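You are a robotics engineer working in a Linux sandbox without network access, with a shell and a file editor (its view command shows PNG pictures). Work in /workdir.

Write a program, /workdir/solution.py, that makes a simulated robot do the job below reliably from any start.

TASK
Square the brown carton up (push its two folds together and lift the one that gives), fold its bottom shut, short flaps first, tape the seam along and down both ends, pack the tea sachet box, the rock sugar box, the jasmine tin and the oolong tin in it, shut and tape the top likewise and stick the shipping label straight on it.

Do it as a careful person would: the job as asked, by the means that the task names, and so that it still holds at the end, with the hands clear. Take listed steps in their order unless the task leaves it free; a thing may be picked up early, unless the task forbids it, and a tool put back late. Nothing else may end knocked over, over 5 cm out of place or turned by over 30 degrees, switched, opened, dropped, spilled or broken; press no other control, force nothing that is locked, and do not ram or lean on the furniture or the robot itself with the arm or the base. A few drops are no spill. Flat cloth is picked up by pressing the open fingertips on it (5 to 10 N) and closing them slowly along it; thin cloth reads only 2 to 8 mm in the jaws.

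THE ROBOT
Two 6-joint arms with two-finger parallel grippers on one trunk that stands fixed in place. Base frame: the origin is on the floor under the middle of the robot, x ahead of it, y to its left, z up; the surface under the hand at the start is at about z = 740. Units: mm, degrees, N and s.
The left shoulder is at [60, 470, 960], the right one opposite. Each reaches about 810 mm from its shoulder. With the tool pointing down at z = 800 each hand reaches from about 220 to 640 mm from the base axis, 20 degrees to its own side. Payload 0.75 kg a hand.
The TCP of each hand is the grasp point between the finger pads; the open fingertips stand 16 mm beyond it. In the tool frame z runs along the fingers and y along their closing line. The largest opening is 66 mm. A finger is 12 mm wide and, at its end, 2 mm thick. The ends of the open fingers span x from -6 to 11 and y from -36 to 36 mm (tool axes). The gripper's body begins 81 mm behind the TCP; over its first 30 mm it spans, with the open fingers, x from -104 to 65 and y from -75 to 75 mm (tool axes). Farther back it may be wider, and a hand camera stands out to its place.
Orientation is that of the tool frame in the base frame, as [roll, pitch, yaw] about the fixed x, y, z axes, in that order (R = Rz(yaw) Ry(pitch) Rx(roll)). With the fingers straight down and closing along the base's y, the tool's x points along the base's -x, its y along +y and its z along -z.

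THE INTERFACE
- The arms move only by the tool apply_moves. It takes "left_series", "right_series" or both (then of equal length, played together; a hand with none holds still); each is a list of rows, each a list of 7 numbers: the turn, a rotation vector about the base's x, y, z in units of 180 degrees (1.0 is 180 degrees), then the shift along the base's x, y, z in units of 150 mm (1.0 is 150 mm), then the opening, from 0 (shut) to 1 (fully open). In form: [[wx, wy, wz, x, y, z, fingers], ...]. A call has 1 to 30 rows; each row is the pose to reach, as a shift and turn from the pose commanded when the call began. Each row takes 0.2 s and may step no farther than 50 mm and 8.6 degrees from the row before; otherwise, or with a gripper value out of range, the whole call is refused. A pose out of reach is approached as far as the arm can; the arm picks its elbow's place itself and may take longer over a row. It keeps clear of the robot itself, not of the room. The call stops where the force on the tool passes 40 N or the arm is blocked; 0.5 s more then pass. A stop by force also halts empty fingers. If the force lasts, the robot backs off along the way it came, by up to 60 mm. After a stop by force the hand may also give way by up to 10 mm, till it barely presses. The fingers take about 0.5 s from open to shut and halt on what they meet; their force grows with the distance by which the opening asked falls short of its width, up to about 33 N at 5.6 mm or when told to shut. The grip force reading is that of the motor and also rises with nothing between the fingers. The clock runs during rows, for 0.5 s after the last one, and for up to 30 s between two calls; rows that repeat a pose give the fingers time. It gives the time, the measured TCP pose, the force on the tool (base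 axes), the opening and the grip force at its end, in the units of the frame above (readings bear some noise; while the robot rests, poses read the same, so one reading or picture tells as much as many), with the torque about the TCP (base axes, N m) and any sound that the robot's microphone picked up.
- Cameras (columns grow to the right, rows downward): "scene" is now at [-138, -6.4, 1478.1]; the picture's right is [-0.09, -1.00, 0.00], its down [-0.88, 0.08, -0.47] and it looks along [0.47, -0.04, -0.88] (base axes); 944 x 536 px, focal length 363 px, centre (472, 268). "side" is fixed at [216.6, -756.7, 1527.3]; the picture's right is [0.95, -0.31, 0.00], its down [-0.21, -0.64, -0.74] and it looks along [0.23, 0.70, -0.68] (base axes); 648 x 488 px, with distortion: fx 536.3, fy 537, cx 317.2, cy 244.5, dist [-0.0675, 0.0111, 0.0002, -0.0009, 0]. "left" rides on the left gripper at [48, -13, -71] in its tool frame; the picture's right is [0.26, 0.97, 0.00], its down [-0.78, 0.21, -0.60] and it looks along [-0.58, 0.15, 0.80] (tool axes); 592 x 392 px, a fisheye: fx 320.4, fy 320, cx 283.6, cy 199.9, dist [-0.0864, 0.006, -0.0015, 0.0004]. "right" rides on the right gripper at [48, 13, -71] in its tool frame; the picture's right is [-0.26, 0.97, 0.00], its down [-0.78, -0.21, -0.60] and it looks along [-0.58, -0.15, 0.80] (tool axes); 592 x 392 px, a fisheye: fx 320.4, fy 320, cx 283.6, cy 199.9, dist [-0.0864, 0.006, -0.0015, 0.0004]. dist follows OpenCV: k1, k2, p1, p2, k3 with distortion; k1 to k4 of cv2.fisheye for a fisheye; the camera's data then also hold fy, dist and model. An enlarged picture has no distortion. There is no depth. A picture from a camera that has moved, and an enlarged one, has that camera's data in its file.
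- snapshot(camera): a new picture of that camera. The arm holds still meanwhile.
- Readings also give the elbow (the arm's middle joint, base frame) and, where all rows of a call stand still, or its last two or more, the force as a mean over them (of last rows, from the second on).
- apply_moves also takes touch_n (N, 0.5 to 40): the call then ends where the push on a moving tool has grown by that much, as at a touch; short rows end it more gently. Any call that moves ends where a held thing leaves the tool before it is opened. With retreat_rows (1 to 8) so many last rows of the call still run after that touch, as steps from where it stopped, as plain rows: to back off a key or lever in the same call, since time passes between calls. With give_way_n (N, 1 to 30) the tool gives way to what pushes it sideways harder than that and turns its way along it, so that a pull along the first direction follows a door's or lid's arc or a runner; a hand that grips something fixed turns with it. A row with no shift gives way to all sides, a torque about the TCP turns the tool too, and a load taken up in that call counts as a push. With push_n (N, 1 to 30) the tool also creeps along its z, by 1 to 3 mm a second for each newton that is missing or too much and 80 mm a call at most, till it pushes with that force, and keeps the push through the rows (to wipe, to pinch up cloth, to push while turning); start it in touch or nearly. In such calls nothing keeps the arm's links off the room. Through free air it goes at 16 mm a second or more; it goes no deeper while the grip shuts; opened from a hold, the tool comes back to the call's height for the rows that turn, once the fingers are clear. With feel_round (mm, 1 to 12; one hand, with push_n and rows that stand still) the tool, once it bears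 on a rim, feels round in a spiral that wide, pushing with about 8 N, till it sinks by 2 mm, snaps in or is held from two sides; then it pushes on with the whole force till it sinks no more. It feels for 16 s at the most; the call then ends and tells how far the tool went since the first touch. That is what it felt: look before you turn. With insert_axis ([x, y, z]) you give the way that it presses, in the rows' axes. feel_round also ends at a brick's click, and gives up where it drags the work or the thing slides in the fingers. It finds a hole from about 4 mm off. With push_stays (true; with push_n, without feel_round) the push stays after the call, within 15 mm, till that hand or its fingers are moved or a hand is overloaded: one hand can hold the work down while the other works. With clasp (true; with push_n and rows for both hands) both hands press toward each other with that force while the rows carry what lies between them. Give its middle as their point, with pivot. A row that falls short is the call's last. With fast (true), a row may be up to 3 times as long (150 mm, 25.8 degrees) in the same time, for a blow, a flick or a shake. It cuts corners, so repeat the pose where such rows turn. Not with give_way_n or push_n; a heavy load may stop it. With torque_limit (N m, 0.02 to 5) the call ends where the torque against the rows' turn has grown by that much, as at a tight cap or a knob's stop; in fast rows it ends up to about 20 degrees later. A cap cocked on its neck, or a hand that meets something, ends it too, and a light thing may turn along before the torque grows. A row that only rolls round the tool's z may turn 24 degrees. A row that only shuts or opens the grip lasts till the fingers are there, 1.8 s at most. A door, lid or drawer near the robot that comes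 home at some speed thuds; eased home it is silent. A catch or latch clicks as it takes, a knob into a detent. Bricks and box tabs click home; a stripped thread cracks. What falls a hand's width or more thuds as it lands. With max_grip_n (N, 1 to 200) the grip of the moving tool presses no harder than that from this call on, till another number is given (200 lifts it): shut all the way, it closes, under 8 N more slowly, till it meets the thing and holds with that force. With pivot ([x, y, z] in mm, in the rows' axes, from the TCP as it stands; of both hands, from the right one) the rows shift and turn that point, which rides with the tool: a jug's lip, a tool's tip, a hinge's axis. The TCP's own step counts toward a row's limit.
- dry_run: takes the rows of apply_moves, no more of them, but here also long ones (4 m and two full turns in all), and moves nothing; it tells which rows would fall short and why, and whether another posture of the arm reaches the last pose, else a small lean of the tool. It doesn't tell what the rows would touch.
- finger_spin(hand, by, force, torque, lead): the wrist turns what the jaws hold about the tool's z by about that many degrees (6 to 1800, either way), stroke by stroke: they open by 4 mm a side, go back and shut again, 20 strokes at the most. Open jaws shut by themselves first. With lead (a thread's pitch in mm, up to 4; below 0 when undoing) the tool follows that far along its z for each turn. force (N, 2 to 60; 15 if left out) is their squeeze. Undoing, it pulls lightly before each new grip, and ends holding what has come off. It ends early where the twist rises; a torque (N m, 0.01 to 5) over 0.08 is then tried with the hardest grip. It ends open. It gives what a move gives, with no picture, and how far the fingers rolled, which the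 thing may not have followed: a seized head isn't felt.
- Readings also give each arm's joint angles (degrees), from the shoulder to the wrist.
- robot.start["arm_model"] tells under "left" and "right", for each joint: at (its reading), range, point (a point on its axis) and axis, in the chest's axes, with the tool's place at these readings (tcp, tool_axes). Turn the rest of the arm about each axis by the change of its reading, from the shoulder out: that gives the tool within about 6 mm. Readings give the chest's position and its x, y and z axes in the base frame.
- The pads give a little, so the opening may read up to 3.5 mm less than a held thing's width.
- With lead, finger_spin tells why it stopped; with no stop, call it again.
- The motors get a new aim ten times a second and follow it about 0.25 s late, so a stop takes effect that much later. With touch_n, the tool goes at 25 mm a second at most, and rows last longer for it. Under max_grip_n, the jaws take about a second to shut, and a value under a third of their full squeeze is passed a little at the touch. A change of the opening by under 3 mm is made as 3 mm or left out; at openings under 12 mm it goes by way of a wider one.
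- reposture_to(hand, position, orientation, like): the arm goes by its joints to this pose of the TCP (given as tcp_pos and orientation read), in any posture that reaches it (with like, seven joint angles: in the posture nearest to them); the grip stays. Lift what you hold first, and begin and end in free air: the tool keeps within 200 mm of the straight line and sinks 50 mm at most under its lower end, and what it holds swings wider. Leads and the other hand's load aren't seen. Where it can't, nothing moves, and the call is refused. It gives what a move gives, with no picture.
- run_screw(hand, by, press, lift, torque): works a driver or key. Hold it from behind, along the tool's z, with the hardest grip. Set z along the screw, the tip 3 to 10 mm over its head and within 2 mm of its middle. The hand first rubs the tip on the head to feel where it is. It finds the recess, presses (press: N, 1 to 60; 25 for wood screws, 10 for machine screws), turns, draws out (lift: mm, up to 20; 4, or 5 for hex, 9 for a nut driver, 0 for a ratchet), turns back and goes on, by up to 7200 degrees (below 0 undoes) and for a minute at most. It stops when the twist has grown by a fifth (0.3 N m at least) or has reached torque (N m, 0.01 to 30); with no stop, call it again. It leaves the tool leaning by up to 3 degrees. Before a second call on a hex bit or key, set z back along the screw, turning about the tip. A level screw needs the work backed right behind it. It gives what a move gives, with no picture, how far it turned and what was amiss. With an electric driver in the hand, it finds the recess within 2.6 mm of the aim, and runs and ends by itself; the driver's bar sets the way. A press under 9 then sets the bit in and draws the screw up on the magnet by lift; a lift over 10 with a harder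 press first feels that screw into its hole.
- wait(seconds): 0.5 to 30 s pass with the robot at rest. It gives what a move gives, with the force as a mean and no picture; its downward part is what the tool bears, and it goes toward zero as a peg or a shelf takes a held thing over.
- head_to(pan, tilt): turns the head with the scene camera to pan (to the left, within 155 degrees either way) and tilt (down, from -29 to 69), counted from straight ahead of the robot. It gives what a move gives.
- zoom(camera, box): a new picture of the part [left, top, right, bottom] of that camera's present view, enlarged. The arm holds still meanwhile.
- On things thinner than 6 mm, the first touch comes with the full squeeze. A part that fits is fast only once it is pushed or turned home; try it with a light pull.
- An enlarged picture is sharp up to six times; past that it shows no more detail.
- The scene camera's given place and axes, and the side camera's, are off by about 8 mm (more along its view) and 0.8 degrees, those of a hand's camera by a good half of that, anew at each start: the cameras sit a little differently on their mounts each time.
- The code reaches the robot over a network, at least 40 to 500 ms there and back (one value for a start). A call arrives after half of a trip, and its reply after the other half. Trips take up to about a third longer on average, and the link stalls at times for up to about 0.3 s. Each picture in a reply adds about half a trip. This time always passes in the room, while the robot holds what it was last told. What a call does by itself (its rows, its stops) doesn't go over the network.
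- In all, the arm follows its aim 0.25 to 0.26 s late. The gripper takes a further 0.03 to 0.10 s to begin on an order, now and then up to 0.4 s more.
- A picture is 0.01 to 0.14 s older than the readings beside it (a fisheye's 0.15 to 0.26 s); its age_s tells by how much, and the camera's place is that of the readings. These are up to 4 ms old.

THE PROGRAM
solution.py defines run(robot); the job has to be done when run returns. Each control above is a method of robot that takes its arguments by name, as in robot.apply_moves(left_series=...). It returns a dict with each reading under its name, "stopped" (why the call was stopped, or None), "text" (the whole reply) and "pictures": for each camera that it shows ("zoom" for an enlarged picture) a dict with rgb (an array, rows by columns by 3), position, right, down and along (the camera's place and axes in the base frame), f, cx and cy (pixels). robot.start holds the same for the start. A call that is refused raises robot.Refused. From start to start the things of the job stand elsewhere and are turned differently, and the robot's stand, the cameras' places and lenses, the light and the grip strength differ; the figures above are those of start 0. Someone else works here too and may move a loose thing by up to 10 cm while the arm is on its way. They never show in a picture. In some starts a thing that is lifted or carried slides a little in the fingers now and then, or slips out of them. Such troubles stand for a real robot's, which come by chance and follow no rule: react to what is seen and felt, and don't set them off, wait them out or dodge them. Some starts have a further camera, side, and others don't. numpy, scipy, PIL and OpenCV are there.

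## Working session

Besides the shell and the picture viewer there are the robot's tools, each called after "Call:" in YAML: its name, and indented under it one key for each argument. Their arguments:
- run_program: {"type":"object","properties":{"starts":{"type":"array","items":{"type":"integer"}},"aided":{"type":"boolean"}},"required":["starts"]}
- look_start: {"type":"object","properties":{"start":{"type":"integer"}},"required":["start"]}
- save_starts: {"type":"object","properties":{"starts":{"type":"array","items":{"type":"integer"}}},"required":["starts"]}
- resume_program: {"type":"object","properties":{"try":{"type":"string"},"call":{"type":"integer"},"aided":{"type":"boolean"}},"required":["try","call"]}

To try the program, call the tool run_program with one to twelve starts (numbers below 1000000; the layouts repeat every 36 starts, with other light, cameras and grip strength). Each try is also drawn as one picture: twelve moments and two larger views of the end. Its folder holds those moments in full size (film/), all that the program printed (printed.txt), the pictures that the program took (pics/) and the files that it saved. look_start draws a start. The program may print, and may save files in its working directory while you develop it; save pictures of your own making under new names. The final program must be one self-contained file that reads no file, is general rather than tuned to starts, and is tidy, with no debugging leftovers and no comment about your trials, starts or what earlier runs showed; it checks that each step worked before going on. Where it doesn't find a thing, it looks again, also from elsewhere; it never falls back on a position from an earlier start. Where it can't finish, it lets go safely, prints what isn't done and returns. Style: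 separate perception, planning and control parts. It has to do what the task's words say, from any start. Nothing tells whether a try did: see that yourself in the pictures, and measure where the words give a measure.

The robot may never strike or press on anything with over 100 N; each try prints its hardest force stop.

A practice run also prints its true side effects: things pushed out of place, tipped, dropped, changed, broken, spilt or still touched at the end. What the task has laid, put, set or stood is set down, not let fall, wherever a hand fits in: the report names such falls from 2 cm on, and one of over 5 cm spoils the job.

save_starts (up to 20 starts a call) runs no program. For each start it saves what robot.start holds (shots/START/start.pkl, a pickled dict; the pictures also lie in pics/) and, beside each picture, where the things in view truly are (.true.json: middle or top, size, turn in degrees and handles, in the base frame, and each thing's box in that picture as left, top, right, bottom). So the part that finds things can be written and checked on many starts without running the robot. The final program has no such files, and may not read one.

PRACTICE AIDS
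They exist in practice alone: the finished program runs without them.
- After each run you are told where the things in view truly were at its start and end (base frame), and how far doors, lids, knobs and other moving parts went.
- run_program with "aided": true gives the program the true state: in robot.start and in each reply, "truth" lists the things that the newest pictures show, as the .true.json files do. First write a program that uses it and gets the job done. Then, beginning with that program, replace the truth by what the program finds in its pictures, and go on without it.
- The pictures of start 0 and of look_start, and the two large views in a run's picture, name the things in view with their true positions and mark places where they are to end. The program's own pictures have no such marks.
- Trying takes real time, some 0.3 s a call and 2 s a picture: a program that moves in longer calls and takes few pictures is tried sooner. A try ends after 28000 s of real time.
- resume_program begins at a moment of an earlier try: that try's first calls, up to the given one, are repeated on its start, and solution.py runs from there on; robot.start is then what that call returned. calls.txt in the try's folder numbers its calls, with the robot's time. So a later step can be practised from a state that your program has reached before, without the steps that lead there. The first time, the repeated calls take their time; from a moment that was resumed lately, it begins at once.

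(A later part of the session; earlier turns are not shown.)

Call:
run_program:
  starts: [0,2,3,4,21,26,30,31,34,1,13,18]
  aided: true

```text
start 0: the program ran to its end; ended at 1862 s after 728 calls; force stops 0; side effects: parcel gun is still touched; picture: runs/099_start0/film.png
truly, at the start (base frame, mm): brown carton middle [457.0, -105.0, 742.0], turned -92.0 degrees; tea sachet box middle [507.0, 210.0, 761.0], turned 70.0 degrees; brown carton inside top [412.0, -104.0, 818.0], turned -92.0 degrees; rock sugar box middle [637.0, 204.0, 758.0], turned 159.0 degrees; jasmine tin middle [385.0, 105.0, 761.0], turned -63.0 degrees; oolong tin middle [354.0, 281.0, 761.0], turned 170.0 degrees; shipping label middle [585.0, -450.0, 815.0], turned -90.0 degrees; brown carton back bottom flap middle [363.0, -252.0, 751.0], turned to 0.0 degrees (shut 90.0, open 0.0); brown carton back wall middle [452.0, -255.0, 751.0], turned to 178.0 degrees (shut 90.0, open 0.0); brown carton right bottom flap middle [366.0, -288.0, 744.0], turned to -0.0 degrees (shut 90.0, open 0.0); brown carton front bottom flap middle [368.0, -103.0, 742.0], turned to 0.0 degrees (shut 90.0, open 0.0); brown carton right wall middle [451.0, -290.0, 744.0], turned to 2.0 degrees (shut 90.0, open 0.0); brown carton left bottom flap middle [373.0, -68.0, 748.0], turned to 0.0 degrees (shut 90.0, open 0.0); brown carton left wall middle [458.0, -70.0, 748.0], turned to 2.0 degrees (shut 90.0, open 0.0); brown carton back top flap middle [541.0, -258.0, 751.0], turned to 0.0 degrees (shut 90.0, open 0.0); brown carton right top flap middle [536.0, -293.0, 744.0], turned to -0.0 degrees (shut 90.0, open 0.0)
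truly, at the end (base frame, mm): brown carton middle [284.0, -66.0, 866.0], turned -25.0 degrees; tea sachet box middle [506.0, 362.0, 761.0], turned 69.0 degrees; brown carton inside top [317.0, 4.0, 911.0], turned -25.0 degrees; rock sugar box middle [505.0, 246.0, 758.0], turned -170.0 degrees; jasmine tin middle [325.0, 392.0, 761.0], turned -55.0 degrees; oolong tin middle [416.0, 395.0, 761.0], turned -177.0 degrees; shipping label middle [585.0, -450.0, 815.0], turned -90.0 degrees; red tape gun middle [585.0, -172.0, 977.0], turned 147.0 degrees; brown carton left bottom flap middle [252.0, 33.0, 911.0], turned to 93.3 degrees (shut 90.0, open 0.0); brown carton front bottom flap middle [297.0, -38.0, 939.0], turned to 53.8 degrees (shut 90.0, open 0.0); brown carton back bottom flap middle [354.0, 68.0, 955.0], turned to 4.3 degrees (shut 90.0, open 0.0); brown carton left wall middle [219.0, 50.0, 866.0], turned to 87.4 degrees (shut 90.0, open 0.0); brown carton back wall middle [356.0, 70.0, 866.0], turned to 92.6 degrees (shut 90.0, open 0.0); brown carton right bottom flap middle [387.0, -28.0, 910.0], turned to 95.2 degrees (shut 90.0, open 0.0); brown carton left top flap middle [219.0, 51.0, 781.0], turned to -0.7 degrees (shut 90.0, open 0.0); brown carton right wall middle [421.0, -45.0, 866.0], turned to 87.4 degrees (shut 90.0, open 0.0)
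truly, parts that move: brown carton back bottom flap turns from 90 (shut) to 0 (open) degrees: 0 at the start, -1.1 to 20.7 on the way, 4.3 at the end; brown carton back wall turns from 90 (shut) to 0 (open) degrees: 178 at the start, 45 to 178 on the way, 92.6 at the end; brown carton right bottom flap turns from 90 (shut) to 0 (open) degrees: -0 at the start, -0.9 to 156.6 on the way, 95.2 at the end; brown carton front bottom flap turns from 90 (shut) to 0 (open) degrees: 0 at the start, 0 to 91.1 on the way, 53.8 at the end; brown carton right wall turns from 90 (shut) to 0 (open) degrees: 2 at the start, 2 to 135 on the way, 87.4 at the end; brown carton left bottom flap turns from 90 (shut) to 0 (open) degrees: 0 at the start, -0.6 to 156.7 on the way, 93.3 at the end; brown carton left wall turns from 90 (shut) to 0 (open) degrees: 2 at the start, 2 to 135 on the way, 87.4 at the end; brown carton back top flap turns from 90 (shut) to 0 (open) degrees: 0 at the start, -1.7 to 1.4 on the way, -1.2 at the end

start 2: the program ran to its end; ended at 2712 s after 1125 calls; force stops 0; side effects: none; picture: runs/099_start2/film.png
truly, at the start (base frame, mm): brown carton middle [279.0, -59.0, 742.0], turned -69.0 degrees; tea sachet box middle [480.0, 49.0, 761.0], turned -122.0 degrees; brown carton inside top [237.0, -75.0, 818.0], turned -69.0 degrees; rock sugar box middle [542.0, -88.0, 758.0], turned 2.0 degrees; jasmine tin middle [501.0, 194.0, 761.0], turned 99.0 degrees; oolong tin middle [365.0, 197.0, 761.0], turned 12.0 degrees; shipping label middle [482.0, -483.0, 815.0], turned -97.0 degrees; brown carton back wall middle [333.0, -199.0, 751.0], turned to 178.0 degrees (shut 90.0, open 0.0); brown carton back top flap middle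 [416.0, -167.0, 751.0], turned to 0.0 degrees (shut 90.0, open 0.0); brown carton back bottom flap middle [250.0, -231.0, 751.0], turned to 0.0 degrees (shut 90.0, open 0.0); brown carton front top flap middle [362.0, -27.0, 742.0], turned to 0.0 degrees (shut 90.0, open 0.0); brown carton left wall middle [267.0, -26.0, 748.0], turned to 2.0 degrees (shut 90.0, open 0.0); brown carton left top flap middle [346.0, 4.0, 748.0], turned to 0.0 degrees (shut 90.0, open 0.0); brown carton front bottom flap middle [196.0, -91.0, 742.0], turned to 0.0 degrees (shut 90.0, open 0.0); brown carton left bottom flap middle [187.0, -56.0, 748.0], turned to 0.0 degrees (shut 90.0, open 0.0); label feeder middle [508.0, -487.0, 777.0], turned -97.0 degrees
truly, at the end (base frame, mm): brown carton middle [388.0, 48.0, 792.0], turned -36.0 degrees; tea sachet box middle [403.0, -68.0, 768.0], turned 57.0 degrees; brown carton inside top [343.0, -15.0, 748.0], turned -36.0 degrees; rock sugar box middle [278.0, 28.0, 765.0], turned -129.0 degrees; jasmine tin middle [327.0, -46.0, 764.0], turned -40.0 degrees; oolong tin middle [356.0, 12.0, 764.0], turned 144.0 degrees; shipping label middle [319.0, -41.0, 845.0], turned 55.0 degrees; label feeder middle [508.0, -487.0, 777.0], turned -97.0 degrees; red tape gun middle [339.0, -674.0, 769.0], turned -27.0 degrees
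truly, parts that move: brown carton back wall turns from 90 (shut) to 0 (open) degrees: 178 at the start, 45 to 178 on the way, 91.5 at the end; brown carton back top flap turns from 90 (shut) to 0 (open) degrees: 0 at the start, -45.3 to 90.3 on the way, 90.2 at the end; brown carton back bottom flap turns from 90 (shut) to 0 (open) degrees: 0 at the start, -1.7 to 90.4 on the way, 90 at the end; brown carton front top flap turns from 90 (shut) to 0 (open) degrees: 0 at the start, -42.3 to 90.3 on the way, 90.1 at the end; brown carton left wall turns from 90 (shut) to 0 (open) degrees: 2 at the start, 2 to 135 on the way, 88.5 at the end; brown carton left top flap turns from 90 (shut) to 0 (open) degrees: 0 at the start, -0.7 to 109.1 on the way, 89.8 at the end; brown carton front bottom flap turns from 90 (shut) to 0 (open) degrees: 0 at the start, 0 to 90.4 on the way, 89.8 at the end; brown carton left bottom flap turns from 90 (shut) to 0 (open) degrees: 0 at the start, -2.1 to 155.8 on the way, 89.7 at the end

start 3: the program ran to its end; ended at 775 s after 343 calls; force stops 3, the hardest at 45 N; side effects: none; picture: runs/099_start3/film.png
truly, at the start (base frame, mm): brown carton middle [384.0, 23.0, 742.0], turned -109.0 degrees; tea sachet box middle [399.0, 291.0, 761.0], turned 100.0 degrees; brown carton inside top [342.0, 38.0, 818.0], turned -109.0 degrees; rock sugar box middle [520.0, 213.0, 758.0], turned -178.0 degrees; jasmine tin middle [311.0, 281.0, 761.0], turned 99.0 degrees; oolong tin middle [509.0, 311.0, 761.0], turned 68.0 degrees; shipping label middle [448.0, -278.0, 815.0], turned -106.0 degrees; brown carton back wall middle [336.0, -119.0, 751.0], turned to 178.0 degrees (shut 90.0, open 0.0); brown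 carton left wall middle [395.0, 57.0, 748.0], turned to 2.0 degrees (shut 90.0, open 0.0); brown carton back bottom flap middle [251.0, -90.0, 751.0], turned to 0.0 degrees (shut 90.0, open 0.0); brown carton front bottom flap middle [300.0, 52.0, 742.0], turned to 0.0 degrees (shut 90.0, open 0.0); brown carton back top flap middle [420.0, -147.0, 751.0], turned to 0.0 degrees (shut 90.0, open 0.0); brown carton left bottom flap middle [315.0, 84.0, 748.0], turned to 0.0 degrees (shut 90.0, open 0.0); brown carton right wall middle [324.0, -152.0, 744.0], turned to 2.0 degrees (shut 90.0, open 0.0); brown carton front top flap middle [468.0, -5.0, 742.0], turned to 0.0 degrees (shut 90.0, open 0.0); brown carton left top flap middle [476.0, 29.0, 748.0], turned to 0.0 degrees (shut 90.0, open 0.0)
truly, at the end (base frame, mm): brown carton middle [385.0, 22.0, 742.0], turned -111.0 degrees; tea sachet box middle [425.0, 402.0, 761.0], turned 71.0 degrees; brown carton inside top [343.0, 38.0, 818.0], turned -111.0 degrees; rock sugar box middle [539.0, 242.0, 758.0], turned 168.0 degrees; jasmine tin middle [334.0, 406.0, 761.0], turned 98.0 degrees; oolong tin middle [509.0, 311.0, 761.0], turned 68.0 degrees; shipping label middle [445.0, -281.0, 815.0], turned -104.0 degrees; brown carton left wall middle [398.0, 55.0, 751.0], turned to 3.7 degrees (shut 90.0, open 0.0); brown carton right wall middle [319.0, -150.0, 747.0], turned to 3.7 degrees (shut 90.0, open 0.0); brown carton right top flap middle [398.0, -181.0, 746.0], turned to -0.2 degrees (shut 90.0, open 0.0); brown carton left top flap middle [477.0, 25.0, 751.0], turned to -0.1 degrees (shut 90.0, open 0.0); brown carton left bottom flap middle [318.0, 86.0, 750.0], turned to 0.3 degrees (shut 90.0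, open 0.0); brown carton right bottom flap middle [239.0, -120.0, 747.0], turned to -0.0 degrees (shut 90.0, open 0.0); brown carton back wall middle [331.0, -117.0, 755.0], turned to 176.3 degrees (shut 90.0, open 0.0); brown carton back top flap middle [414.0, -149.0, 755.0], turned to 0.7 degrees (shut 90.0, open 0.0); brown carton back bottom flap middle [248.0, -85.0, 755.0], turned to 0.1 degrees (shut 90.0, open 0.0)
truly, parts that move: brown carton back wall turns from 90 (shut) to 0 (open) degrees: 178 at the start, 152.1 to 178 on the way, 176.3 at the end; brown carton left wall turns from 90 (shut) to 0 (open) degrees: 2 at the start, 2 to 27.9 on the way, 3.7 at the end; brown carton back bottom flap turns from 90 (shut) to 0 (open) degrees: 0 at the start, 0 to 0.1 on the way, 0.1 at the end; brown carton front bottom flap turns from 90 (shut) to 0 (open) degrees: 0 at the start, 0 to 0.2 on the way, 0.2 at the end; brown carton back top flap turns from 90 (shut) to 0 (open) degrees: 0 at the start, 0 to 3.6 on the way, 0.7 at the end; brown carton left bottom flap turns from 90 (shut) to 0 (open) degrees: 0 at the start, 0 to 0.4 on the way, 0.3 at the end; brown carton right wall turns from 90 (shut) to 0 (open) degrees: 2 at the start, 2 to 27.9 on the way, 3.7 at the end; brown carton front top flap turns from 90 (shut) to 0 (open) degrees: 0 at the start, 0 to 0.6 on the way, 0.6 at the end

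start 4: the program ran to its end; ended at 1858 s after 766 calls; force stops 3, the hardest at 52 N; side effects: parcel sachets broken; parcel jasmine was dropped, not set down; jasmine tin was let fall 9 cm into its place; picture: runs/099_start4/film.png
truly, at the start (base frame, mm): brown carton middle [360.0, 25.0, 742.0], turned -89.0 degrees; tea sachet box middle [623.0, 143.0, 761.0], turned -83.0 degrees; brown carton inside top [316.0, 24.0, 818.0], turned -89.0 degrees; rock sugar box middle [571.0, 311.0, 758.0], turned 105.0 degrees; jasmine tin middle [484.0, 193.0, 761.0], turned 46.0 degrees; oolong tin middle [406.0, 300.0, 761.0], turned -106.0 degrees; shipping label middle [635.0, -334.0, 815.0], turned -75.0 degrees; brown carton back wall middle [363.0, -125.0, 751.0], turned to 178.0 degrees (shut 90.0, open 0.0); brown carton back bottom flap middle [274.0, -126.0, 751.0], turned to 0.0 degrees (shut 90.0, open 0.0); brown carton back top flap middle [451.0, -124.0, 751.0], turned to 0.0 degrees (shut 90.0, open 0.0); brown carton front bottom flap middle [272.0, 23.0, 742.0], turned to 0.0 degrees (shut 90.0, open 0.0); brown carton left top flap middle [445.0, 61.0, 748.0], turned to 0.0 degrees (shut 90.0, open 0.0); brown carton left wall middle [360.0, 60.0, 748.0], turned to 2.0 degrees (shut 90.0, open 0.0); brown carton left bottom flap middle [275.0, 59.0, 748.0], turned to 0.0 degrees (shut 90.0, open 0.0); brown carton front top flap middle [449.0, 26.0, 742.0], turned to 0.0 degrees (shut 90.0, open 0.0)
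truly, at the end (base frame, mm): brown carton middle [407.0, 87.0, 793.0], turned -49.0 degrees; tea sachet box middle [333.0, 28.0, 790.0], turned -118.0 degrees; brown carton inside top [349.0, 36.0, 748.0], turned -49.0 degrees; rock sugar box middle [322.0, 47.0, 863.0], turned -139.0 degrees; jasmine tin middle [382.0, -53.0, 775.0], turned -136.0 degrees; oolong tin middle [423.0, 407.0, 761.0], turned -101.0 degrees; shipping label middle [635.0, -334.0, 815.0], turned -75.0 degrees; brown carton back top flap middle [272.0, -33.0, 871.0], turned to -42.4 degrees (shut 90.0, open 0.0); brown carton right top flap middle [423.0, -49.0, 878.0], turned to 0.0 degrees (shut 90.0, open 0.0); brown carton front top flap middle [378.0, 62.0, 844.0], turned to 89.2 degrees (shut 90.0, open 0.0); brown carton left top flap middle [275.0, 120.0, 878.0], turned to 0.1 degrees (shut 90.0, open 0.0); brown carton back wall middle [292.0, -16.0, 792.0], turned to 90.7 degrees (shut 90.0, open 0.0); brown carton right wall middle [423.0, -49.0, 793.0], turned to 89.3 degrees (shut 90.0, open 0.0); brown carton left wall middle [276.0, 120.0, 793.0], turned to 89.3 degrees (shut 90.0, open 0.0); brown carton back bottom flap middle [321.0, 10.0, 742.0], turned to 89.8 degrees (shut 90.0, open 0.0); brown carton right bottom flap middle [398.0, -20.0, 746.0], turned to 89.7 degrees (shut 90.0, open 0.0)
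truly, parts that move: brown carton back wall turns from 90 (shut) to 0 (open) degrees: 178 at the start, 45 to 178 on the way, 90.7 at the end; brown carton back bottom flap turns from 90 (shut) to 0 (open) degrees: 0 at the start, -1.5 to 90.5 on the way, 89.8 at the end; brown carton back top flap turns from 90 (shut) to 0 (open) degrees: 0 at the start, -47.8 to 1.4 on the way, -42.4 at the end; brown carton front bottom flap turns from 90 (shut) to 0 (open) degrees: 0 at the start, 0 to 90.5 on the way, 89.8 at the end; brown carton left top flap turns from 90 (shut) to 0 (open) degrees: 0 at the start, -0.1 to 1.8 on the way, 0.1 at the end; brown carton left wall turns from 90 (shut) to 0 (open) degrees: 2 at the start, 2 to 135 on the way, 89.3 at the end; brown carton left bottom flap turns from 90 (shut) to 0 (open) degrees: 0 at the start, -0.9 to 158.3 on the way, 89.7 at the end; brown carton front top flap turns from 90 (shut) to 0 (open) degrees: 0 at the start, -7.7 to 126.1 on the way, 89.2 at the end

start 21: the program ran to its end; ended at 2438 s after 1023 calls; force stops 0; side effects: none; picture: runs/099_start21/film.png
truly, at the start (base frame, mm): tea sachet box middle [569.0, 299.0, 761.0], turned -128.0 degrees; brown carton inside top [462.0, 28.0, 818.0], turned -110.0 degrees; rock sugar box middle [678.0, 236.0, 758.0], turned -75.0 degrees; jasmine tin middle [384.0, 192.0, 761.0], turned -130.0 degrees; oolong tin middle [404.0, 360.0, 761.0], turned -65.0 degrees; shipping label middle [716.0, -330.0, 815.0], turned -61.0 degrees; brown carton back bottom flap middle [369.0, -97.0, 751.0], turned to 0.0 degrees (shut 90.0, open 0.0); brown carton right bottom flap middle [361.0, -132.0, 744.0], turned to -0.0 degrees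 (shut 90.0, open 0.0); brown carton back wall middle [453.0, -128.0, 751.0], turned to 178.0 degrees (shut 90.0, open 0.0); brown carton front bottom flap middle [420.0, 43.0, 742.0], turned to 0.0 degrees (shut 90.0, open 0.0); brown carton right wall middle [441.0, -161.0, 744.0], turned to 2.0 degrees (shut 90.0, open 0.0); brown carton left bottom flap middle [436.0, 75.0, 748.0], turned to 0.0 degrees (shut 90.0, open 0.0); brown carton left wall middle [516.0, 46.0, 748.0], turned to 2.0 degrees (shut 90.0, open 0.0); brown carton back top flap middle [536.0, -158.0, 751.0], turned to 0.0 degrees (shut 90.0, open 0.0); brown carton right top flap middle [521.0, -190.0, 744.0], turned to -0.0 degrees (shut 90.0, open 0.0); brown carton front top flap middle [587.0, -17.0, 742.0], turned to 0.0 degrees (shut 90.0, open 0.0)
truly, at the end (base frame, mm): brown carton middle [411.0, 42.0, 792.0], turned -37.0 degrees; tea sachet box middle [430.0, -62.0, 768.0], turned 60.0 degrees; brown carton inside top [365.0, -20.0, 748.0], turned -37.0 degrees; rock sugar box middle [299.0, 26.0, 765.0], turned 48.0 degrees; jasmine tin middle [347.0, -47.0, 764.0], turned -140.0 degrees; oolong tin middle [378.0, 3.0, 764.0], turned 73.0 degrees; shipping label middle [338.0, -47.0, 845.0], turned 54.0 degrees; red tape gun middle [556.0, -508.0, 769.0], turned -4.0 degrees
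truly, parts that move: brown carton back bottom flap turns from 90 (shut) to 0 (open) degrees: 0 at the start, -1.6 to 90.4 on the way, 90 at the end; brown carton right bottom flap turns from 90 (shut) to 0 (open) degrees: -0 at the start, -0.9 to 154.7 on the way, 89.7 at the end; brown carton back wall turns from 90 (shut) to 0 (open) degrees: 178 at the start, 45 to 178 on the way, 90.6 at the end; brown carton front bottom flap turns from 90 (shut) to 0 (open) degrees: 0 at the start, 0 to 90.4 on the way, 90 at the end; brown carton right wall turns from 90 (shut) to 0 (open) degrees: 2 at the start, 2 to 135 on the way, 89.4 at the end; brown carton left bottom flap turns from 90 (shut) to 0 (open) degrees: 0 at the start, -1.3 to 156.2 on the way, 89.7 at the end; brown carton left wall turns from 90 (shut) to 0 (open) degrees: 2 at the start, 2 to 135 on the way, 89.4 at the end; brown carton back top flap turns from 90 (shut) to 0 (open) degrees: 0 at the start, -43.5 to 90.3 on the way, 90.3 at the end

start 26: the program ran to its end; ended at 3432 s after 1248 calls; force stops 0; side effects: none; picture: runs/099_start26/film.png
truly, at the start (base frame, mm): brown carton middle [345.0, 80.0, 742.0], turned -65.0 degrees; tea sachet box middle [445.0, 314.0, 761.0], turned -71.0 degrees; brown carton inside top [304.0, 62.0, 818.0], turned -65.0 degrees; rock sugar box middle [531.0, 443.0, 758.0], turned -151.0 degrees; jasmine tin middle [317.0, 262.0, 761.0], turned 91.0 degrees; oolong tin middle [326.0, 470.0, 761.0], turned -143.0 degrees; shipping label middle [585.0, -196.0, 815.0], turned -84.0 degrees; brown carton front bottom flap middle [264.0, 43.0, 742.0], turned to 0.0 degrees (shut 90.0, open 0.0); brown carton left bottom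 flap middle [253.0, 76.0, 748.0], turned to 0.0 degrees (shut 90.0, open 0.0); brown carton left wall middle [330.0, 112.0, 748.0], turned to 2.0 degrees (shut 90.0, open 0.0); brown carton back bottom flap middle [328.0, -93.0, 751.0], turned to 0.0 degrees (shut 90.0, open 0.0); brown carton back wall middle [408.0, -55.0, 751.0], turned to 178.0 degrees (shut 90.0, open 0.0); brown carton left top flap middle [407.0, 148.0, 748.0], turned to 0.0 degrees (shut 90.0, open 0.0); brown carton front top flap middle [425.0, 118.0, 742.0], turned to 0.0 degrees (shut 90.0, open 0.0); brown carton back top flap middle [489.0, -18.0, 751.0], turned to 0.0 degrees (shut 90.0, open 0.0); label feeder middle [610.0, -193.0, 777.0], turned -84.0 degrees
truly, at the end (base frame, mm): brown carton middle [383.0, 106.0, 792.0], turned -29.0 degrees; tea sachet box middle [420.0, -4.0, 768.0], turned 64.0 degrees; brown carton inside top [346.0, 39.0, 748.0], turned -29.0 degrees; rock sugar box middle [285.0, 76.0, 765.0], turned 59.0 degrees; jasmine tin middle [344.0, 5.0, 766.0], turned 63.0 degrees; oolong tin middle [363.0, 63.0, 765.0], turned 10.0 degrees; shipping label middle [585.0, -196.0, 815.0], turned -84.0 degrees; label feeder middle [610.0, -193.0, 777.0], turned -84.0 degrees; brown carton right wall middle [447.0, -17.0, 792.0], turned to 87.5 degrees (shut 90.0, open 0.0); brown carton right top flap middle [413.0, 1.0, 839.0], turned to 90.0 degrees (shut 90.0, open 0.0); brown carton back top flap middle [333.0, 2.0, 843.0], turned to 90.0 degrees (shut 90.0, open 0.0); brown carton back wall middle [314.0, -31.0, 792.0], turned to 92.5 degrees (shut 90.0, open 0.0); brown carton front top flap middle [365.0, 73.0, 843.0], turned to 90.3 degrees (shut 90.0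, open 0.0); brown carton back bottom flap middle [333.0, 2.0, 742.0], turned to 90.0 degrees (shut 90.0, open 0.0); red tape gun middle [445.0, -470.0, 769.0], turned -10.0 degrees; brown carton front bottom flap middle [365.0, 73.0, 742.0], turned to 90.1 degrees (shut 90.0, open 0.0)
truly, parts that move: brown carton front bottom flap turns from 90 (shut) to 0 (open) degrees: 0 at the start, 0 to 90.4 on the way, 90.1 at the end; brown carton left bottom flap turns from 90 (shut) to 0 (open) degrees: 0 at the start, -1.2 to 157 on the way, 89.7 at the end; brown carton left wall turns from 90 (shut) to 0 (open) degrees: 2 at the start, 2 to 135 on the way, 87.5 at the end; brown carton back bottom flap turns from 90 (shut) to 0 (open) degrees: 0 at the start, -1.4 to 90.4 on the way, 90 at the end; brown carton back wall turns from 90 (shut) to 0 (open) degrees: 178 at the start, 45 to 178 on the way, 92.5 at the end; brown carton left top flap turns from 90 (shut) to 0 (open) degrees: 0 at the start, -0.5 to 122.6 on the way, 90 at the end; brown carton front top flap turns from 90 (shut) to 0 (open) degrees: 0 at the start, -43.6 to 90.3 on the way, 90.3 at the end; brown carton back top flap turns from 90 (shut) to 0 (open) degrees: 0 at the start, -46.2 to 90.3 on the way, 90 at the end

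start 30: the program ran to its end; ended at 3347 s after 1176 calls; force stops 0; side effects: none; picture: runs/099_start30/film.png
truly, at the start (base frame, mm): brown carton middle [332.0, -75.0, 742.0], turned -111.0 degrees; tea sachet box middle [244.0, 352.0, 761.0], turned 1.0 degrees; brown carton inside top [291.0, -60.0, 818.0], turned -111.0 degrees; rock sugar box middle [391.0, 357.0, 758.0], turned 131.0 degrees; jasmine tin middle [380.0, 185.0, 761.0], turned -141.0 degrees; oolong tin middle [282.0, 141.0, 761.0], turned 137.0 degrees; shipping label middle [484.0, -384.0, 815.0], turned -73.0 degrees; brown carton left wall middle [345.0, -43.0, 748.0], turned to 2.0 degrees (shut 90.0, open 0.0); brown carton left top flap middle [424.0, -73.0, 748.0], turned to 0.0 degrees (shut 90.0, open 0.0); brown carton front top flap middle [415.0, -107.0, 742.0], turned to 0.0 degrees (shut 90.0, open 0.0); brown carton left bottom flap middle [265.0, -13.0, 748.0], turned to 0.0 degrees (shut 90.0, open 0.0); brown carton front bottom flap middle [249.0, -44.0, 742.0], turned to 0.0 degrees (shut 90.0, open 0.0); brown carton back wall middle [279.0, -216.0, 751.0], turned to 178.0 degrees (shut 90.0, open 0.0); brown carton back top flap middle [363.0, -247.0, 751.0], turned to 0.0 degrees (shut 90.0, open 0.0); brown carton back bottom flap middle [196.0, -184.0, 751.0], turned to 0.0 degrees (shut 90.0, open 0.0); leaflet middle [628.0, -62.0, 873.0], turned -100.0 degrees
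truly, at the end (base frame, mm): brown carton middle [288.0, -20.0, 866.0], turned -89.0 degrees; tea sachet box middle [539.0, 402.0, 761.0], turned -59.0 degrees; brown carton inside top [365.0, -20.0, 911.0], turned -89.0 degrees; rock sugar box middle [433.0, 403.0, 758.0], turned 131.0 degrees; jasmine tin middle [325.0, 388.0, 761.0], turned -134.0 degrees; oolong tin middle [475.0, 297.0, 761.0], turned 134.0 degrees; shipping label middle [484.0, -384.0, 815.0], turned -73.0 degrees; red tape gun middle [456.0, -543.0, 769.0], turned -14.0 degrees
truly, parts that move: brown carton left wall turns from 90 (shut) to 0 (open) degrees: 2 at the start, 2 to 135 on the way, 88.4 at the end; brown carton left top flap turns from 90 (shut) to 0 (open) degrees: 0 at the start, 0 to 0 on the way, 0 at the end; brown carton front top flap turns from 90 (shut) to 0 (open) degrees: 0 at the start, -1.8 to 3.2 on the way, -1.3 at the end; brown carton left bottom flap turns from 90 (shut) to 0 (open) degrees: 0 at the start, -0.1 to 156.2 on the way, 91.9 at the end; brown carton front bottom flap turns from 90 (shut) to 0 (open) degrees: 0 at the start, -1.7 to 90.5 on the way, 90 at the end; brown carton back wall turns from 90 (shut) to 0 (open) degrees: 178 at the start, 45 to 178 on the way, 91.6 at the end; brown carton back top flap turns from 90 (shut) to 0 (open) degrees: 0 at the start, -0.5 to 1.4 on the way, 1.2 at the end; brown carton back bottom flap turns from 90 (shut) to 0 (open) degrees: 0 at the start, -1.5 to 90.4 on the way, 89.6 at the end

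start 31: the program ran to its end; ended at 2331 s after 961 calls; force stops 0; side effects: none; picture: runs/099_start31/film.png
truly, at the start (base frame, mm): brown carton middle [386.0, -51.0, 742.0], turned -97.0 degrees; tea sachet box middle [402.0, 186.0, 761.0], turned 145.0 degrees; brown carton inside top [342.0, -46.0, 818.0], turned -97.0 degrees; rock sugar box middle [474.0, 331.0, 758.0], turned 97.0 degrees; jasmine tin middle [388.0, 337.0, 761.0], turned 116.0 degrees; oolong tin middle [539.0, 159.0, 761.0], turned 124.0 degrees; shipping label middle [653.0, -323.0, 815.0], turned -103.0 degrees; brown carton back bottom flap middle [280.0, -189.0, 751.0], turned to 0.0 degrees (shut 90.0, open 0.0); brown carton back wall middle [368.0, -200.0, 751.0], turned to 178.0 degrees (shut 90.0, open 0.0); brown carton front bottom flap middle [298.0, -40.0, 742.0], turned to 0.0 degrees (shut 90.0, open 0.0); brown carton left bottom flap middle [306.0, -6.0, 748.0], turned to 0.0 degrees (shut 90.0, open 0.0); brown carton left wall middle [390.0, -16.0, 748.0], turned to 2.0 degrees (shut 90.0, open 0.0); brown carton back top flap middle [456.0, -211.0, 751.0], turned to 0.0 degrees (shut 90.0, open 0.0); brown carton front top flap middle [474.0, -62.0, 742.0], turned to 0.0 degrees (shut 90.0, open 0.0); brown carton left top flap middle [475.0, -26.0, 748.0], turned to 0.0 degrees (shut 90.0, open 0.0); red tape gun middle [429.0, -392.0, 769.0], turned -9.0 degrees
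truly, at the end (base frame, mm): brown carton middle [397.0, 40.0, 792.0], turned -36.0 degrees; tea sachet box middle [416.0, -69.0, 768.0], turned 58.0 degrees; brown carton inside top [351.0, -22.0, 748.0], turned -36.0 degrees; rock sugar box middle [289.0, 24.0, 765.0], turned -129.0 degrees; jasmine tin middle [338.0, -52.0, 764.0], turned 88.0 degrees; oolong tin middle [368.0, 6.0, 764.0], turned -85.0 degrees; shipping label middle [327.0, -49.0, 845.0], turned 54.0 degrees; red tape gun middle [428.0, -402.0, 769.0], turned -13.0 degrees
truly, parts that move: brown carton back bottom flap turns from 90 (shut) to 0 (open) degrees: 0 at the start, -1.7 to 90.5 on the way, 90 at the end; brown carton back wall turns from 90 (shut) to 0 (open) degrees: 178 at the start, 45 to 178 on the way, 91.2 at the end; brown carton front bottom flap turns from 90 (shut) to 0 (open) degrees: 0 at the start, 0 to 90.4 on the way, 90 at the end; brown carton left bottom flap turns from 90 (shut) to 0 (open) degrees: 0 at the start, 0 to 157 on the way, 89.7 at the end; brown carton left wall turns from 90 (shut) to 0 (open) degrees: 2 at the start, 2 to 135 on the way, 88.8 at the end; brown carton back top flap turns from 90 (shut) to 0 (open) degrees: 0 at the start, -43.7 to 90.3 on the way, 90.2 at the end; brown carton front top flap turns from 90 (shut) to 0 (open) degrees: 0 at the start, -42.8 to 90.3 on the way, 90.1 at the end; brown carton left top flap turns from 90 (shut) to 0 (open) degrees: 0 at the start, -0.4 to 117.2 on the way, 89.9 at the end

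start 34: the program ran to its end; ended at 1628 s after 718 calls; force stops 0; side effects: none; picture: runs/099_start34/film.png
truly, at the start (base frame, mm): brown carton middle [437.0, -92.0, 742.0], turned -65.0 degrees; tea sachet box middle [598.0, 114.0, 761.0], turned 116.0 degrees; brown carton inside top [397.0, -111.0, 818.0], turned -65.0 degrees; rock sugar box middle [542.0, 265.0, 758.0], turned 83.0 degrees; jasmine tin middle [363.0, 166.0, 761.0], turned -115.0 degrees; oolong tin middle [478.0, 107.0, 761.0], turned 171.0 degrees; shipping label middle [597.0, -367.0, 815.0], turned -115.0 degrees; brown carton left bottom flap middle [346.0, -96.0, 748.0], turned to 0.0 degrees (shut 90.0, open 0.0); brown carton front bottom flap middle [357.0, -129.0, 742.0], turned to 0.0 degrees (shut 90.0, open 0.0); brown carton left wall middle [423.0, -60.0, 748.0], turned to 2.0 degrees (shut 90.0, open 0.0); brown carton back bottom flap middle [420.0, -265.0, 751.0], turned to 0.0 degrees (shut 90.0, open 0.0); brown carton back wall middle [501.0, -228.0, 751.0], turned to 178.0 degrees (shut 90.0, open 0.0); brown carton right bottom flap middle [439.0, -295.0, 744.0], turned to -0.0 degrees (shut 90.0, open 0.0); brown carton left top flap middle [500.0, -24.0, 748.0], turned to 0.0 degrees (shut 90.0, open 0.0); brown carton front top flap middle [518.0, -54.0, 742.0], turned to 0.0 degrees (shut 90.0, open 0.0); brown carton back top flap middle [581.0, -190.0, 751.0], turned to 0.0 degrees (shut 90.0, open 0.0)
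truly, at the end (base frame, mm): brown carton middle [437.0, -92.0, 742.0], turned -65.0 degrees; tea sachet box middle [629.0, 34.0, 761.0], turned 117.0 degrees; brown carton inside top [397.0, -111.0, 818.0], turned -65.0 degrees; rock sugar box middle [542.0, 265.0, 758.0], turned 83.0 degrees; jasmine tin middle [417.0, 406.0, 761.0], turned -108.0 degrees; oolong tin middle [324.0, 402.0, 761.0], turned 159.0 degrees; shipping label middle [597.0, -367.0, 815.0], turned -115.0 degrees; brown carton left top flap middle [500.0, -24.0, 748.0], turned to 0.0 degrees (shut 90.0, open 0.0); brown carton front top flap middle [518.0, -54.0, 742.0], turned to 0.0 degrees (shut 90.0, open 0.0); brown carton left wall middle [423.0, -60.0, 748.0], turned to 2.0 degrees (shut 90.0, open 0.0); leaflet middle [797.0, -28.0, 873.0], turned -85.0 degrees; brown carton left bottom flap middle [346.0, -96.0, 748.0], turned to 0.0 degrees (shut 90.0, open 0.0); brown carton back top flap middle [581.0, -190.0, 751.0], turned to 0.0 degrees (shut 90.0, open 0.0); brown carton front bottom flap middle [357.0, -129.0, 742.0], turned to 0.0 degrees (shut 90.0, open 0.0); brown carton right top flap middle [593.0, -224.0, 744.0], turned to -0.0 degrees (shut 90.0, open 0.0); brown carton back wall middle [501.0, -228.0, 751.0], turned to 178.0 degrees (shut 90.0, open 0.0)
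truly, parts that move: brown carton left bottom flap turns from 90 (shut) to 0 (open) degrees: 0 at the start, 0 to 0 on the way, 0 at the end; brown carton front bottom flap turns from 90 (shut) to 0 (open) degrees: 0 at the start, 0 to 0 on the way, 0 at the end; brown carton left wall turns from 90 (shut) to 0 (open) degrees: 2 at the start, 2 to 2 on the way, 2 at the end; brown carton back bottom flap turns from 90 (shut) to 0 (open) degrees: 0 at the start, 0 to 0 on the way, 0 at the end; brown carton back wall turns from 90 (shut) to 0 (open) degrees: 178 at the start, 178 to 178 on the way, 178 at the end; brown carton right bottom flap turns from 90 (shut) to 0 (open) degrees: -0 at the start, -0 to -0 on the way, -0 at the end; brown carton left top flap turns from 90 (shut) to 0 (open) degrees: 0 at the start, 0 to 0 on the way, 0 at the end; brown carton front top flap turns from 90 (shut) to 0 (open) degrees: 0 at the start, 0 to 0 on the way, 0 at the end

start 1: the program ran to its end; ended at 896 s after 397 calls; force stops 0; side effects: none; picture: runs/099_start1/film.png
truly, at the start (base frame, mm): tea sachet box middle [382.0, 298.0, 761.0], turned -78.0 degrees; brown carton inside top [451.0, -28.0, 818.0], turned -99.0 degrees; rock sugar box middle [451.0, 140.0, 758.0], turned 25.0 degrees; jasmine tin middle [330.0, 136.0, 761.0], turned -40.0 degrees; oolong tin middle [567.0, 283.0, 761.0], turned -58.0 degrees; shipping label middle [607.0, -365.0, 815.0], turned -92.0 degrees; brown carton back bottom flap middle [384.0, -170.0, 751.0], turned to 0.0 degrees (shut 90.0, open 0.0); brown carton right bottom flap middle [382.0, -205.0, 744.0], turned to -0.0 degrees (shut 90.0, open 0.0); brown carton front bottom flap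 middle [408.0, -22.0, 742.0], turned to 0.0 degrees (shut 90.0, open 0.0); brown carton back wall middle [472.0, -184.0, 751.0], turned to 178.0 degrees (shut 90.0, open 0.0); brown carton left bottom flap middle [417.0, 13.0, 748.0], turned to 0.0 degrees (shut 90.0, open 0.0); brown carton right wall middle [466.0, -218.0, 744.0], turned to 2.0 degrees (shut 90.0, open 0.0); brown carton left wall middle [501.0, -1.0, 748.0], turned to 2.0 degrees (shut 90.0, open 0.0); brown carton back top flap middle [560.0, -197.0, 751.0], turned to 0.0 degrees (shut 90.0, open 0.0); brown carton right top flap middle [550.0, -232.0, 744.0], turned to -0.0 degrees (shut 90.0, open 0.0); brown carton front top flap middle [583.0, -49.0, 742.0], turned to 0.0 degrees (shut 90.0, open 0.0)
truly, at the end (base frame, mm): brown carton middle [301.0, -68.0, 866.0], turned -37.0 degrees; tea sachet box middle [415.0, 412.0, 761.0], turned -108.0 degrees; brown carton inside top [348.0, -7.0, 911.0], turned -37.0 degrees; rock sugar box middle [504.0, 383.0, 758.0], turned 85.0 degrees; jasmine tin middle [324.0, 410.0, 761.0], turned -46.0 degrees; oolong tin middle [567.0, 283.0, 761.0], turned -58.0 degrees; shipping label middle [607.0, -365.0, 815.0], turned -92.0 degrees
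truly, parts that move: brown carton back bottom flap turns from 90 (shut) to 0 (open) degrees: 0 at the start, -1.5 to 90.4 on the way, 50.9 at the end; brown carton right bottom flap turns from 90 (shut) to 0 (open) degrees: -0 at the start, -0.5 to 156.2 on the way, 90.9 at the end; brown carton front bottom flap turns from 90 (shut) to 0 (open) degrees: 0 at the start, -1.5 to 90.4 on the way, 51 at the end; brown carton back wall turns from 90 (shut) to 0 (open) degrees: 178 at the start, 45 to 178 on the way, 90.6 at the end; brown carton left bottom flap turns from 90 (shut) to 0 (open) degrees: 0 at the start, -1.5 to 156.1 on the way, 91.4 at the end; brown carton right wall turns from 90 (shut) to 0 (open) degrees: 2 at the start, 2 to 135 on the way, 89.4 at the end; brown carton left wall turns from 90 (shut) to 0 (open) degrees: 2 at the start, 2 to 135 on the way, 89.4 at the end; brown carton back top flap turns from 90 (shut) to 0 (open) degrees: 0 at the start, 0 to 2.2 on the way, 0.7 at the end

start 13: the program ran to its end; ended at 2917 s after 1187 calls; force stops 0; side effects: none; picture: runs/099_start13/film.png
truly, at the start (base frame, mm): tea sachet box middle [483.0, 185.0, 761.0], turned -68.0 degrees; brown carton inside top [401.0, -80.0, 818.0], turned -111.0 degrees; rock sugar box middle [613.0, 198.0, 758.0], turned 89.0 degrees; jasmine tin middle [385.0, 147.0, 761.0], turned -169.0 degrees; oolong tin middle [349.0, 293.0, 761.0], turned -144.0 degrees; shipping label middle [571.0, -392.0, 815.0], turned -88.0 degrees; brown carton back bottom flap middle [306.0, -204.0, 751.0], turned to 0.0 degrees (shut 90.0, open 0.0); brown carton front bottom flap middle [360.0, -64.0, 742.0], turned to 0.0 degrees (shut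 90.0, open 0.0); brown carton left bottom flap middle [377.0, -33.0, 748.0], turned to 0.0 degrees (shut 90.0, open 0.0); brown carton right bottom flap middle [297.0, -238.0, 744.0], turned to -0.0 degrees (shut 90.0, open 0.0); brown carton back wall middle [389.0, -236.0, 751.0], turned to 178.0 degrees (shut 90.0, open 0.0); brown carton left wall middle [456.0, -64.0, 748.0], turned to 2.0 degrees (shut 90.0, open 0.0); brown carton right wall middle [376.0, -269.0, 744.0], turned to 2.0 degrees (shut 90.0, open 0.0); brown carton back top flap middle [471.0, -268.0, 751.0], turned to 0.0 degrees (shut 90.0, open 0.0); brown carton front top flap middle [526.0, -129.0, 742.0], turned to 0.0 degrees (shut 90.0, open 0.0); brown carton left top flap middle [535.0, -95.0, 748.0], turned to 0.0 degrees (shut 90.0, open 0.0)
truly, at the end (base frame, mm): brown carton middle [389.0, 43.0, 792.0], turned -37.0 degrees; tea sachet box middle [401.0, -65.0, 768.0], turned 55.0 degrees; brown carton inside top [343.0, -18.0, 748.0], turned -37.0 degrees; rock sugar box middle [279.0, 29.0, 765.0], turned -131.0 degrees; jasmine tin middle [326.0, -43.0, 764.0], turned 169.0 degrees; oolong tin middle [354.0, 7.0, 764.0], turned 4.0 degrees; shipping label middle [319.0, -46.0, 845.0], turned 54.0 degrees; red tape gun middle [440.0, -550.0, 769.0], turned -11.0 degrees; label feeder middle [597.0, -391.0, 777.0], turned -88.0 degrees
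truly, parts that move: brown carton back bottom flap turns from 90 (shut) to 0 (open) degrees: 0 at the start, -1.8 to 90.5 on the way, 90 at the end; brown carton front bottom flap turns from 90 (shut) to 0 (open) degrees: 0 at the start, 0 to 90.6 on the way, 90 at the end; brown carton left bottom flap turns from 90 (shut) to 0 (open) degrees: 0 at the start, -1.7 to 156 on the way, 89.7 at the end; brown carton right bottom flap turns from 90 (shut) to 0 (open) degrees: -0 at the start, -2 to 154.1 on the way, 89.7 at the end; brown carton back wall turns from 90 (shut) to 0 (open) degrees: 178 at the start, 45 to 178 on the way, 91.4 at the end; brown carton left wall turns from 90 (shut) to 0 (open) degrees: 2 at the start, 2 to 135 on the way, 88.6 at the end; brown carton right wall turns from 90 (shut) to 0 (open) degrees: 2 at the start, 2 to 135 on the way, 88.6 at the end; brown carton back top flap turns from 90 (shut) to 0 (open) degrees: 0 at the start, -44.3 to 90.3 on the way, 90.2 at the end

start 18: the program ran to its end; ended at 2538 s after 1033 calls; force stops 0; side effects: parcel label feed tipped; parcel label feed is still touched; parcel label is still touched; picture: runs/099_start18/film.png
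truly, at the start (base frame, mm): brown carton middle [460.0, -33.0, 742.0], turned -120.0 degrees; tea sachet box middle [436.0, 222.0, 761.0], turned -99.0 degrees; brown carton inside top [421.0, -11.0, 818.0], turned -120.0 degrees; rock sugar box middle [314.0, 183.0, 758.0], turned -89.0 degrees; jasmine tin middle [307.0, 294.0, 761.0], turned -13.0 degrees; oolong tin middle [344.0, 393.0, 761.0], turned 145.0 degrees; shipping label middle [512.0, -322.0, 815.0], turned -77.0 degrees; brown carton back bottom flap middle [309.0, -120.0, 751.0], turned to 0.0 degrees (shut 90.0, open 0.0); brown carton back wall middle [386.0, -164.0, 751.0], turned to 178.0 degrees (shut 90.0, open 0.0); brown carton left bottom flap middle [404.0, 39.0, 748.0], turned to 0.0 degrees (shut 90.0, open 0.0); brown carton front bottom flap middle [383.0, 11.0, 742.0], turned to 0.0 degrees (shut 90.0, open 0.0); brown carton back top flap middle [463.0, -208.0, 751.0], turned to 0.0 degrees (shut 90.0, open 0.0); brown carton left wall middle [477.0, -3.0, 748.0], turned to 2.0 degrees (shut 90.0, open 0.0); brown carton front top flap middle [537.0, -78.0, 742.0], turned to 0.0 degrees (shut 90.0, open 0.0); brown carton left top flap middle [551.0, -45.0, 748.0], turned to 0.0 degrees (shut 90.0, open 0.0); label feeder middle [537.0, -316.0, 777.0], turned -77.0 degrees
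truly, at the end (base frame, mm): brown carton middle [381.0, 42.0, 792.0], turned -27.0 degrees; tea sachet box middle [419.0, -68.0, 768.0], turned 68.0 degrees; brown carton inside top [346.0, -27.0, 748.0], turned -27.0 degrees; rock sugar box middle [282.0, 9.0, 765.0], turned 60.0 degrees; jasmine tin middle [341.0, -63.0, 764.0], turned -43.0 degrees; oolong tin middle [358.0, -4.0, 765.0], turned -60.0 degrees; shipping label middle [463.0, -337.0, 854.0], turned -74.0 degrees; label feeder middle [456.0, -339.0, 808.0], turned -74.0 degrees; red tape gun middle [495.0, -539.0, 769.0], turned -1.0 degrees; brown carton right wall middle [449.0, -79.0, 792.0], turned to 87.4 degrees (shut 90.0, open 0.0); brown carton back wall middle [317.0, -98.0, 792.0], turned to 92.6 degrees (shut 90.0, open 0.0); brown carton right top flap middle [414.0, -63.0, 839.0], turned to 90.0 degrees (shut 90.0, open 0.0); brown carton back top flap middle [334.0, -64.0, 843.0], turned to 90.0 degrees (shut 90.0, open 0.0); brown carton right bottom flap middle [414.0, -63.0, 745.0], turned to 89.7 degrees (shut 90.0, open 0.0); brown carton back bottom flap middle [334.0, -64.0, 742.0], turned to 90.0 degrees (shut 90.0, open 0.0); brown carton front top flap middle [364.0, 8.0, 843.0], turned to 90.3 degrees (shut 90.0, open 0.0)
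truly, parts that move: brown carton back bottom flap turns from 90 (shut) to 0 (open) degrees: 0 at the start, -1.2 to 90.4 on the way, 90 at the end; brown carton back wall turns from 90 (shut) to 0 (open) degrees: 178 at the start, 45 to 178 on the way, 92.6 at the end; brown carton left bottom flap turns from 90 (shut) to 0 (open) degrees: 0 at the start, -1.4 to 157.8 on the way, 89.7 at the end; brown carton front bottom flap turns from 90 (shut) to 0 (open) degrees: 0 at the start, -0.1 to 90.4 on the way, 90 at the end; brown carton back top flap turns from 90 (shut) to 0 (open) degrees: 0 at the start, -45.6 to 90.3 on the way, 90 at the end; brown carton left wall turns from 90 (shut) to 0 (open) degrees: 2 at the start, 2 to 135 on the way, 87.4 at the end; brown carton front top flap turns from 90 (shut) to 0 (open) degrees: 0 at the start, -44.9 to 90.3 on the way, 90.3 at the end; brown carton left top flap turns from 90 (shut) to 0 (open) degrees: 0 at the start, -0.3 to 116.8 on the way, 90 at the end
```

```bash
cd /workdir; for s in 0 2 3 4 21 26 30 31 34 1 13 18; do echo "## $s"; grep -E "TROUBLE|GAVE|Error|push h|slant" runs/099_start$s/log.txt | sed 's/persist:[0-9]* //' | cut -c1-190; done
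```

```text
## 0
  [248] push h6.5 OK
  [344] TROUBLE a hand was held back @ shut_bottom:2453 check_arrival:2163
  [474] slant 150
  [511] TROUBLE the tape does not stick @ tape:2617 run_tape:2638 start_tape:2939 start_tape:2672
  [579] slant 150
  [614] TROUBLE the tape does not stick @ tape:2617 run_tape:2638 start_tape:2939 start_tape:2672
  [683] slant 150
  [724] TROUBLE the tape does not stick @ tape:2617 run_tape:2638 start_tape:2939 start_tape:2672
GAVE UP tape the bottom the tape does not stick
## 2
  [315] push h6.5 slipped
  [365] push h5.8 OK
  [518] slant 150
  [972] slant 150
## 3
  [174] TROUBLE stopped in row 5 (right hand): the force on the tool passed its limit at 40 N (the readings are from @ square_up:2246 push_folds:2288
  [243] TROUBLE stopped in row 1 (right hand): the force on the tool passed its limit at 45 N (the readings are from @ square_up:2246 push_folds:2275 close_on_folds:2259
  [300] push h6.5 OK
  [338] TROUBLE stopped in row 1 (right hand): the force on the tool passed its limit at 43 N (the readings are from @ square_up:2246 push_folds:2275 close_on_folds:2259
GAVE UP square the carton up stopped in row 1 (right hand): the force on the tool passed its limit at 43 N (the readings are from after the stop); the commanded pose is now the measured one
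## 4
  [217] push h6.5 OK
  [366] slant 150
  [561] TROUBLE a long flap is not bent out @ splay:2474
  [662] TROUBLE stopped in row 13 (left hand): the force on the tool passed its limit at 51 N (the readings are from @ pack:2486 put_in:2513
  [709] TROUBLE stopped in row 2 (left hand): the force on the tool passed its limit at 48 N (the readings are from  @ pack:2486 put_in:2510 put_down:2184
  [760] TROUBLE stopped in row 3 (left hand): the force on the tool passed its limit at 52 N (the readings are from  @ pack:2486 put_in:2510 put_down:2183
GAVE UP pack the goods stopped in row 3 (left hand): the force on the tool passed its limit at 52 N (the readings are from after the stop); the commanded pose is now the measured one
## 21
  [255] push h6.5 OK
  [428] slant 150
  [876] slant 150
## 26
  [185] push h6.5 OK
  [329] slant 142
  [383] TROUBLE the tape does not stick @ tape:2617 run_tape:2638 start_tape:2939 start_tape:2672
  [443] slant 142
  [917] slant 125
  [1008] TROUBLE the tape does not run along the seam and down both ends @ tape:2623
  [1063] slant 125
  [1081] TROUBLE the tape gun is off its track @ tape:2617 run_tape:2638 start_tape:2939 start_tape:2667 roll:2590
  [1154] slant 125
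  [1243] TROUBLE the tape does not run along the seam and down both ends @ tape:2623
GAVE UP tape the top the tape does not run along the seam and down both ends
## 30
  [267] push h6.5 slipped
  [319] push h5.8 OK
  [468] slant 150
  [554] TROUBLE the tape does not run along the seam and down both ends @ tape:2623
  [609] slant 150
  [853] TROUBLE the carton does not come along @ turn_over:2413 bring_carton:2366
  [1012] TROUBLE the carton does not come along @ turn_over:2413 bring_carton:2366
  [1171] TROUBLE the carton does not come along @ turn_over:2413 bring_carton:2366
GAVE UP turn the carton upright the carton does not come along
## 31
  [199] push h6.5 OK
  [348] slant 150
  [641] TROUBLE stopped in row 5 (left hand): the held thing left the tool; the commanded pose is now the measured o @ pack:2486 put_in:2505 pick_up:2179
  [810] slant 142
## 34
  [113] TROUBLE there is no room for the arms @ clear_table:2228 stow:2191 approach:2065
  [413] TROUBLE the goods are still in the way @ clear_table:2233
  [713] TROUBLE the goods are still in the way @ clear_table:2233
GAVE UP clear the goods out of the way the goods are still in the way
## 1
  [227] push h6.5 OK
  [357] TROUBLE stopped in row 10 (right hand): the held thing left the tool; the commanded pose is now the measured @ tape:2605 take_gun:2555
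  [379] TROUBLE there is no room for the arms @ tape:2605 take_gun:2546 approach:2065
  [392] TROUBLE there is no room for the arms @ tape:2605 take_gun:2546 approach:2065
GAVE UP tape the bottom there is no room for the arms
## 13
  [255] push h6.5 slipped
  [302] push h5.8 OK
  [446] slant 150
  [536] TROUBLE the tape does not run along the seam and down both ends @ tape:2623
  [590] slant 150
  [1037] slant 142
## 18
  [231] push h6.5 OK
  [409] slant 150
  [661] TROUBLE stopped in row 5 (left hand): the held thing left the tool; the commanded pose is now the measured o @ pack:2486 put_in:2505 pick_up:2179
  [696] TROUBLE stopped in row 5 (left hand): the held thing left the tool; the commanded pose is now the measured o @ pack:2486 put_in:2505 pick_up:2179
  [929] slant 134
  [974] TROUBLE the tape gun is off its track @ tape:2617 run_tape:2651 roll:2590
  [1031] TROUBLE stopped in row 17 (right hand): the arm was blocked (hand on something outside); the commanded pose  @ label:2698 take_label:2726
GAVE UP stick the label on stopped in row 7 (right hand): the arm was blocked (hand on something outside); the commanded pose is now the measured one
```

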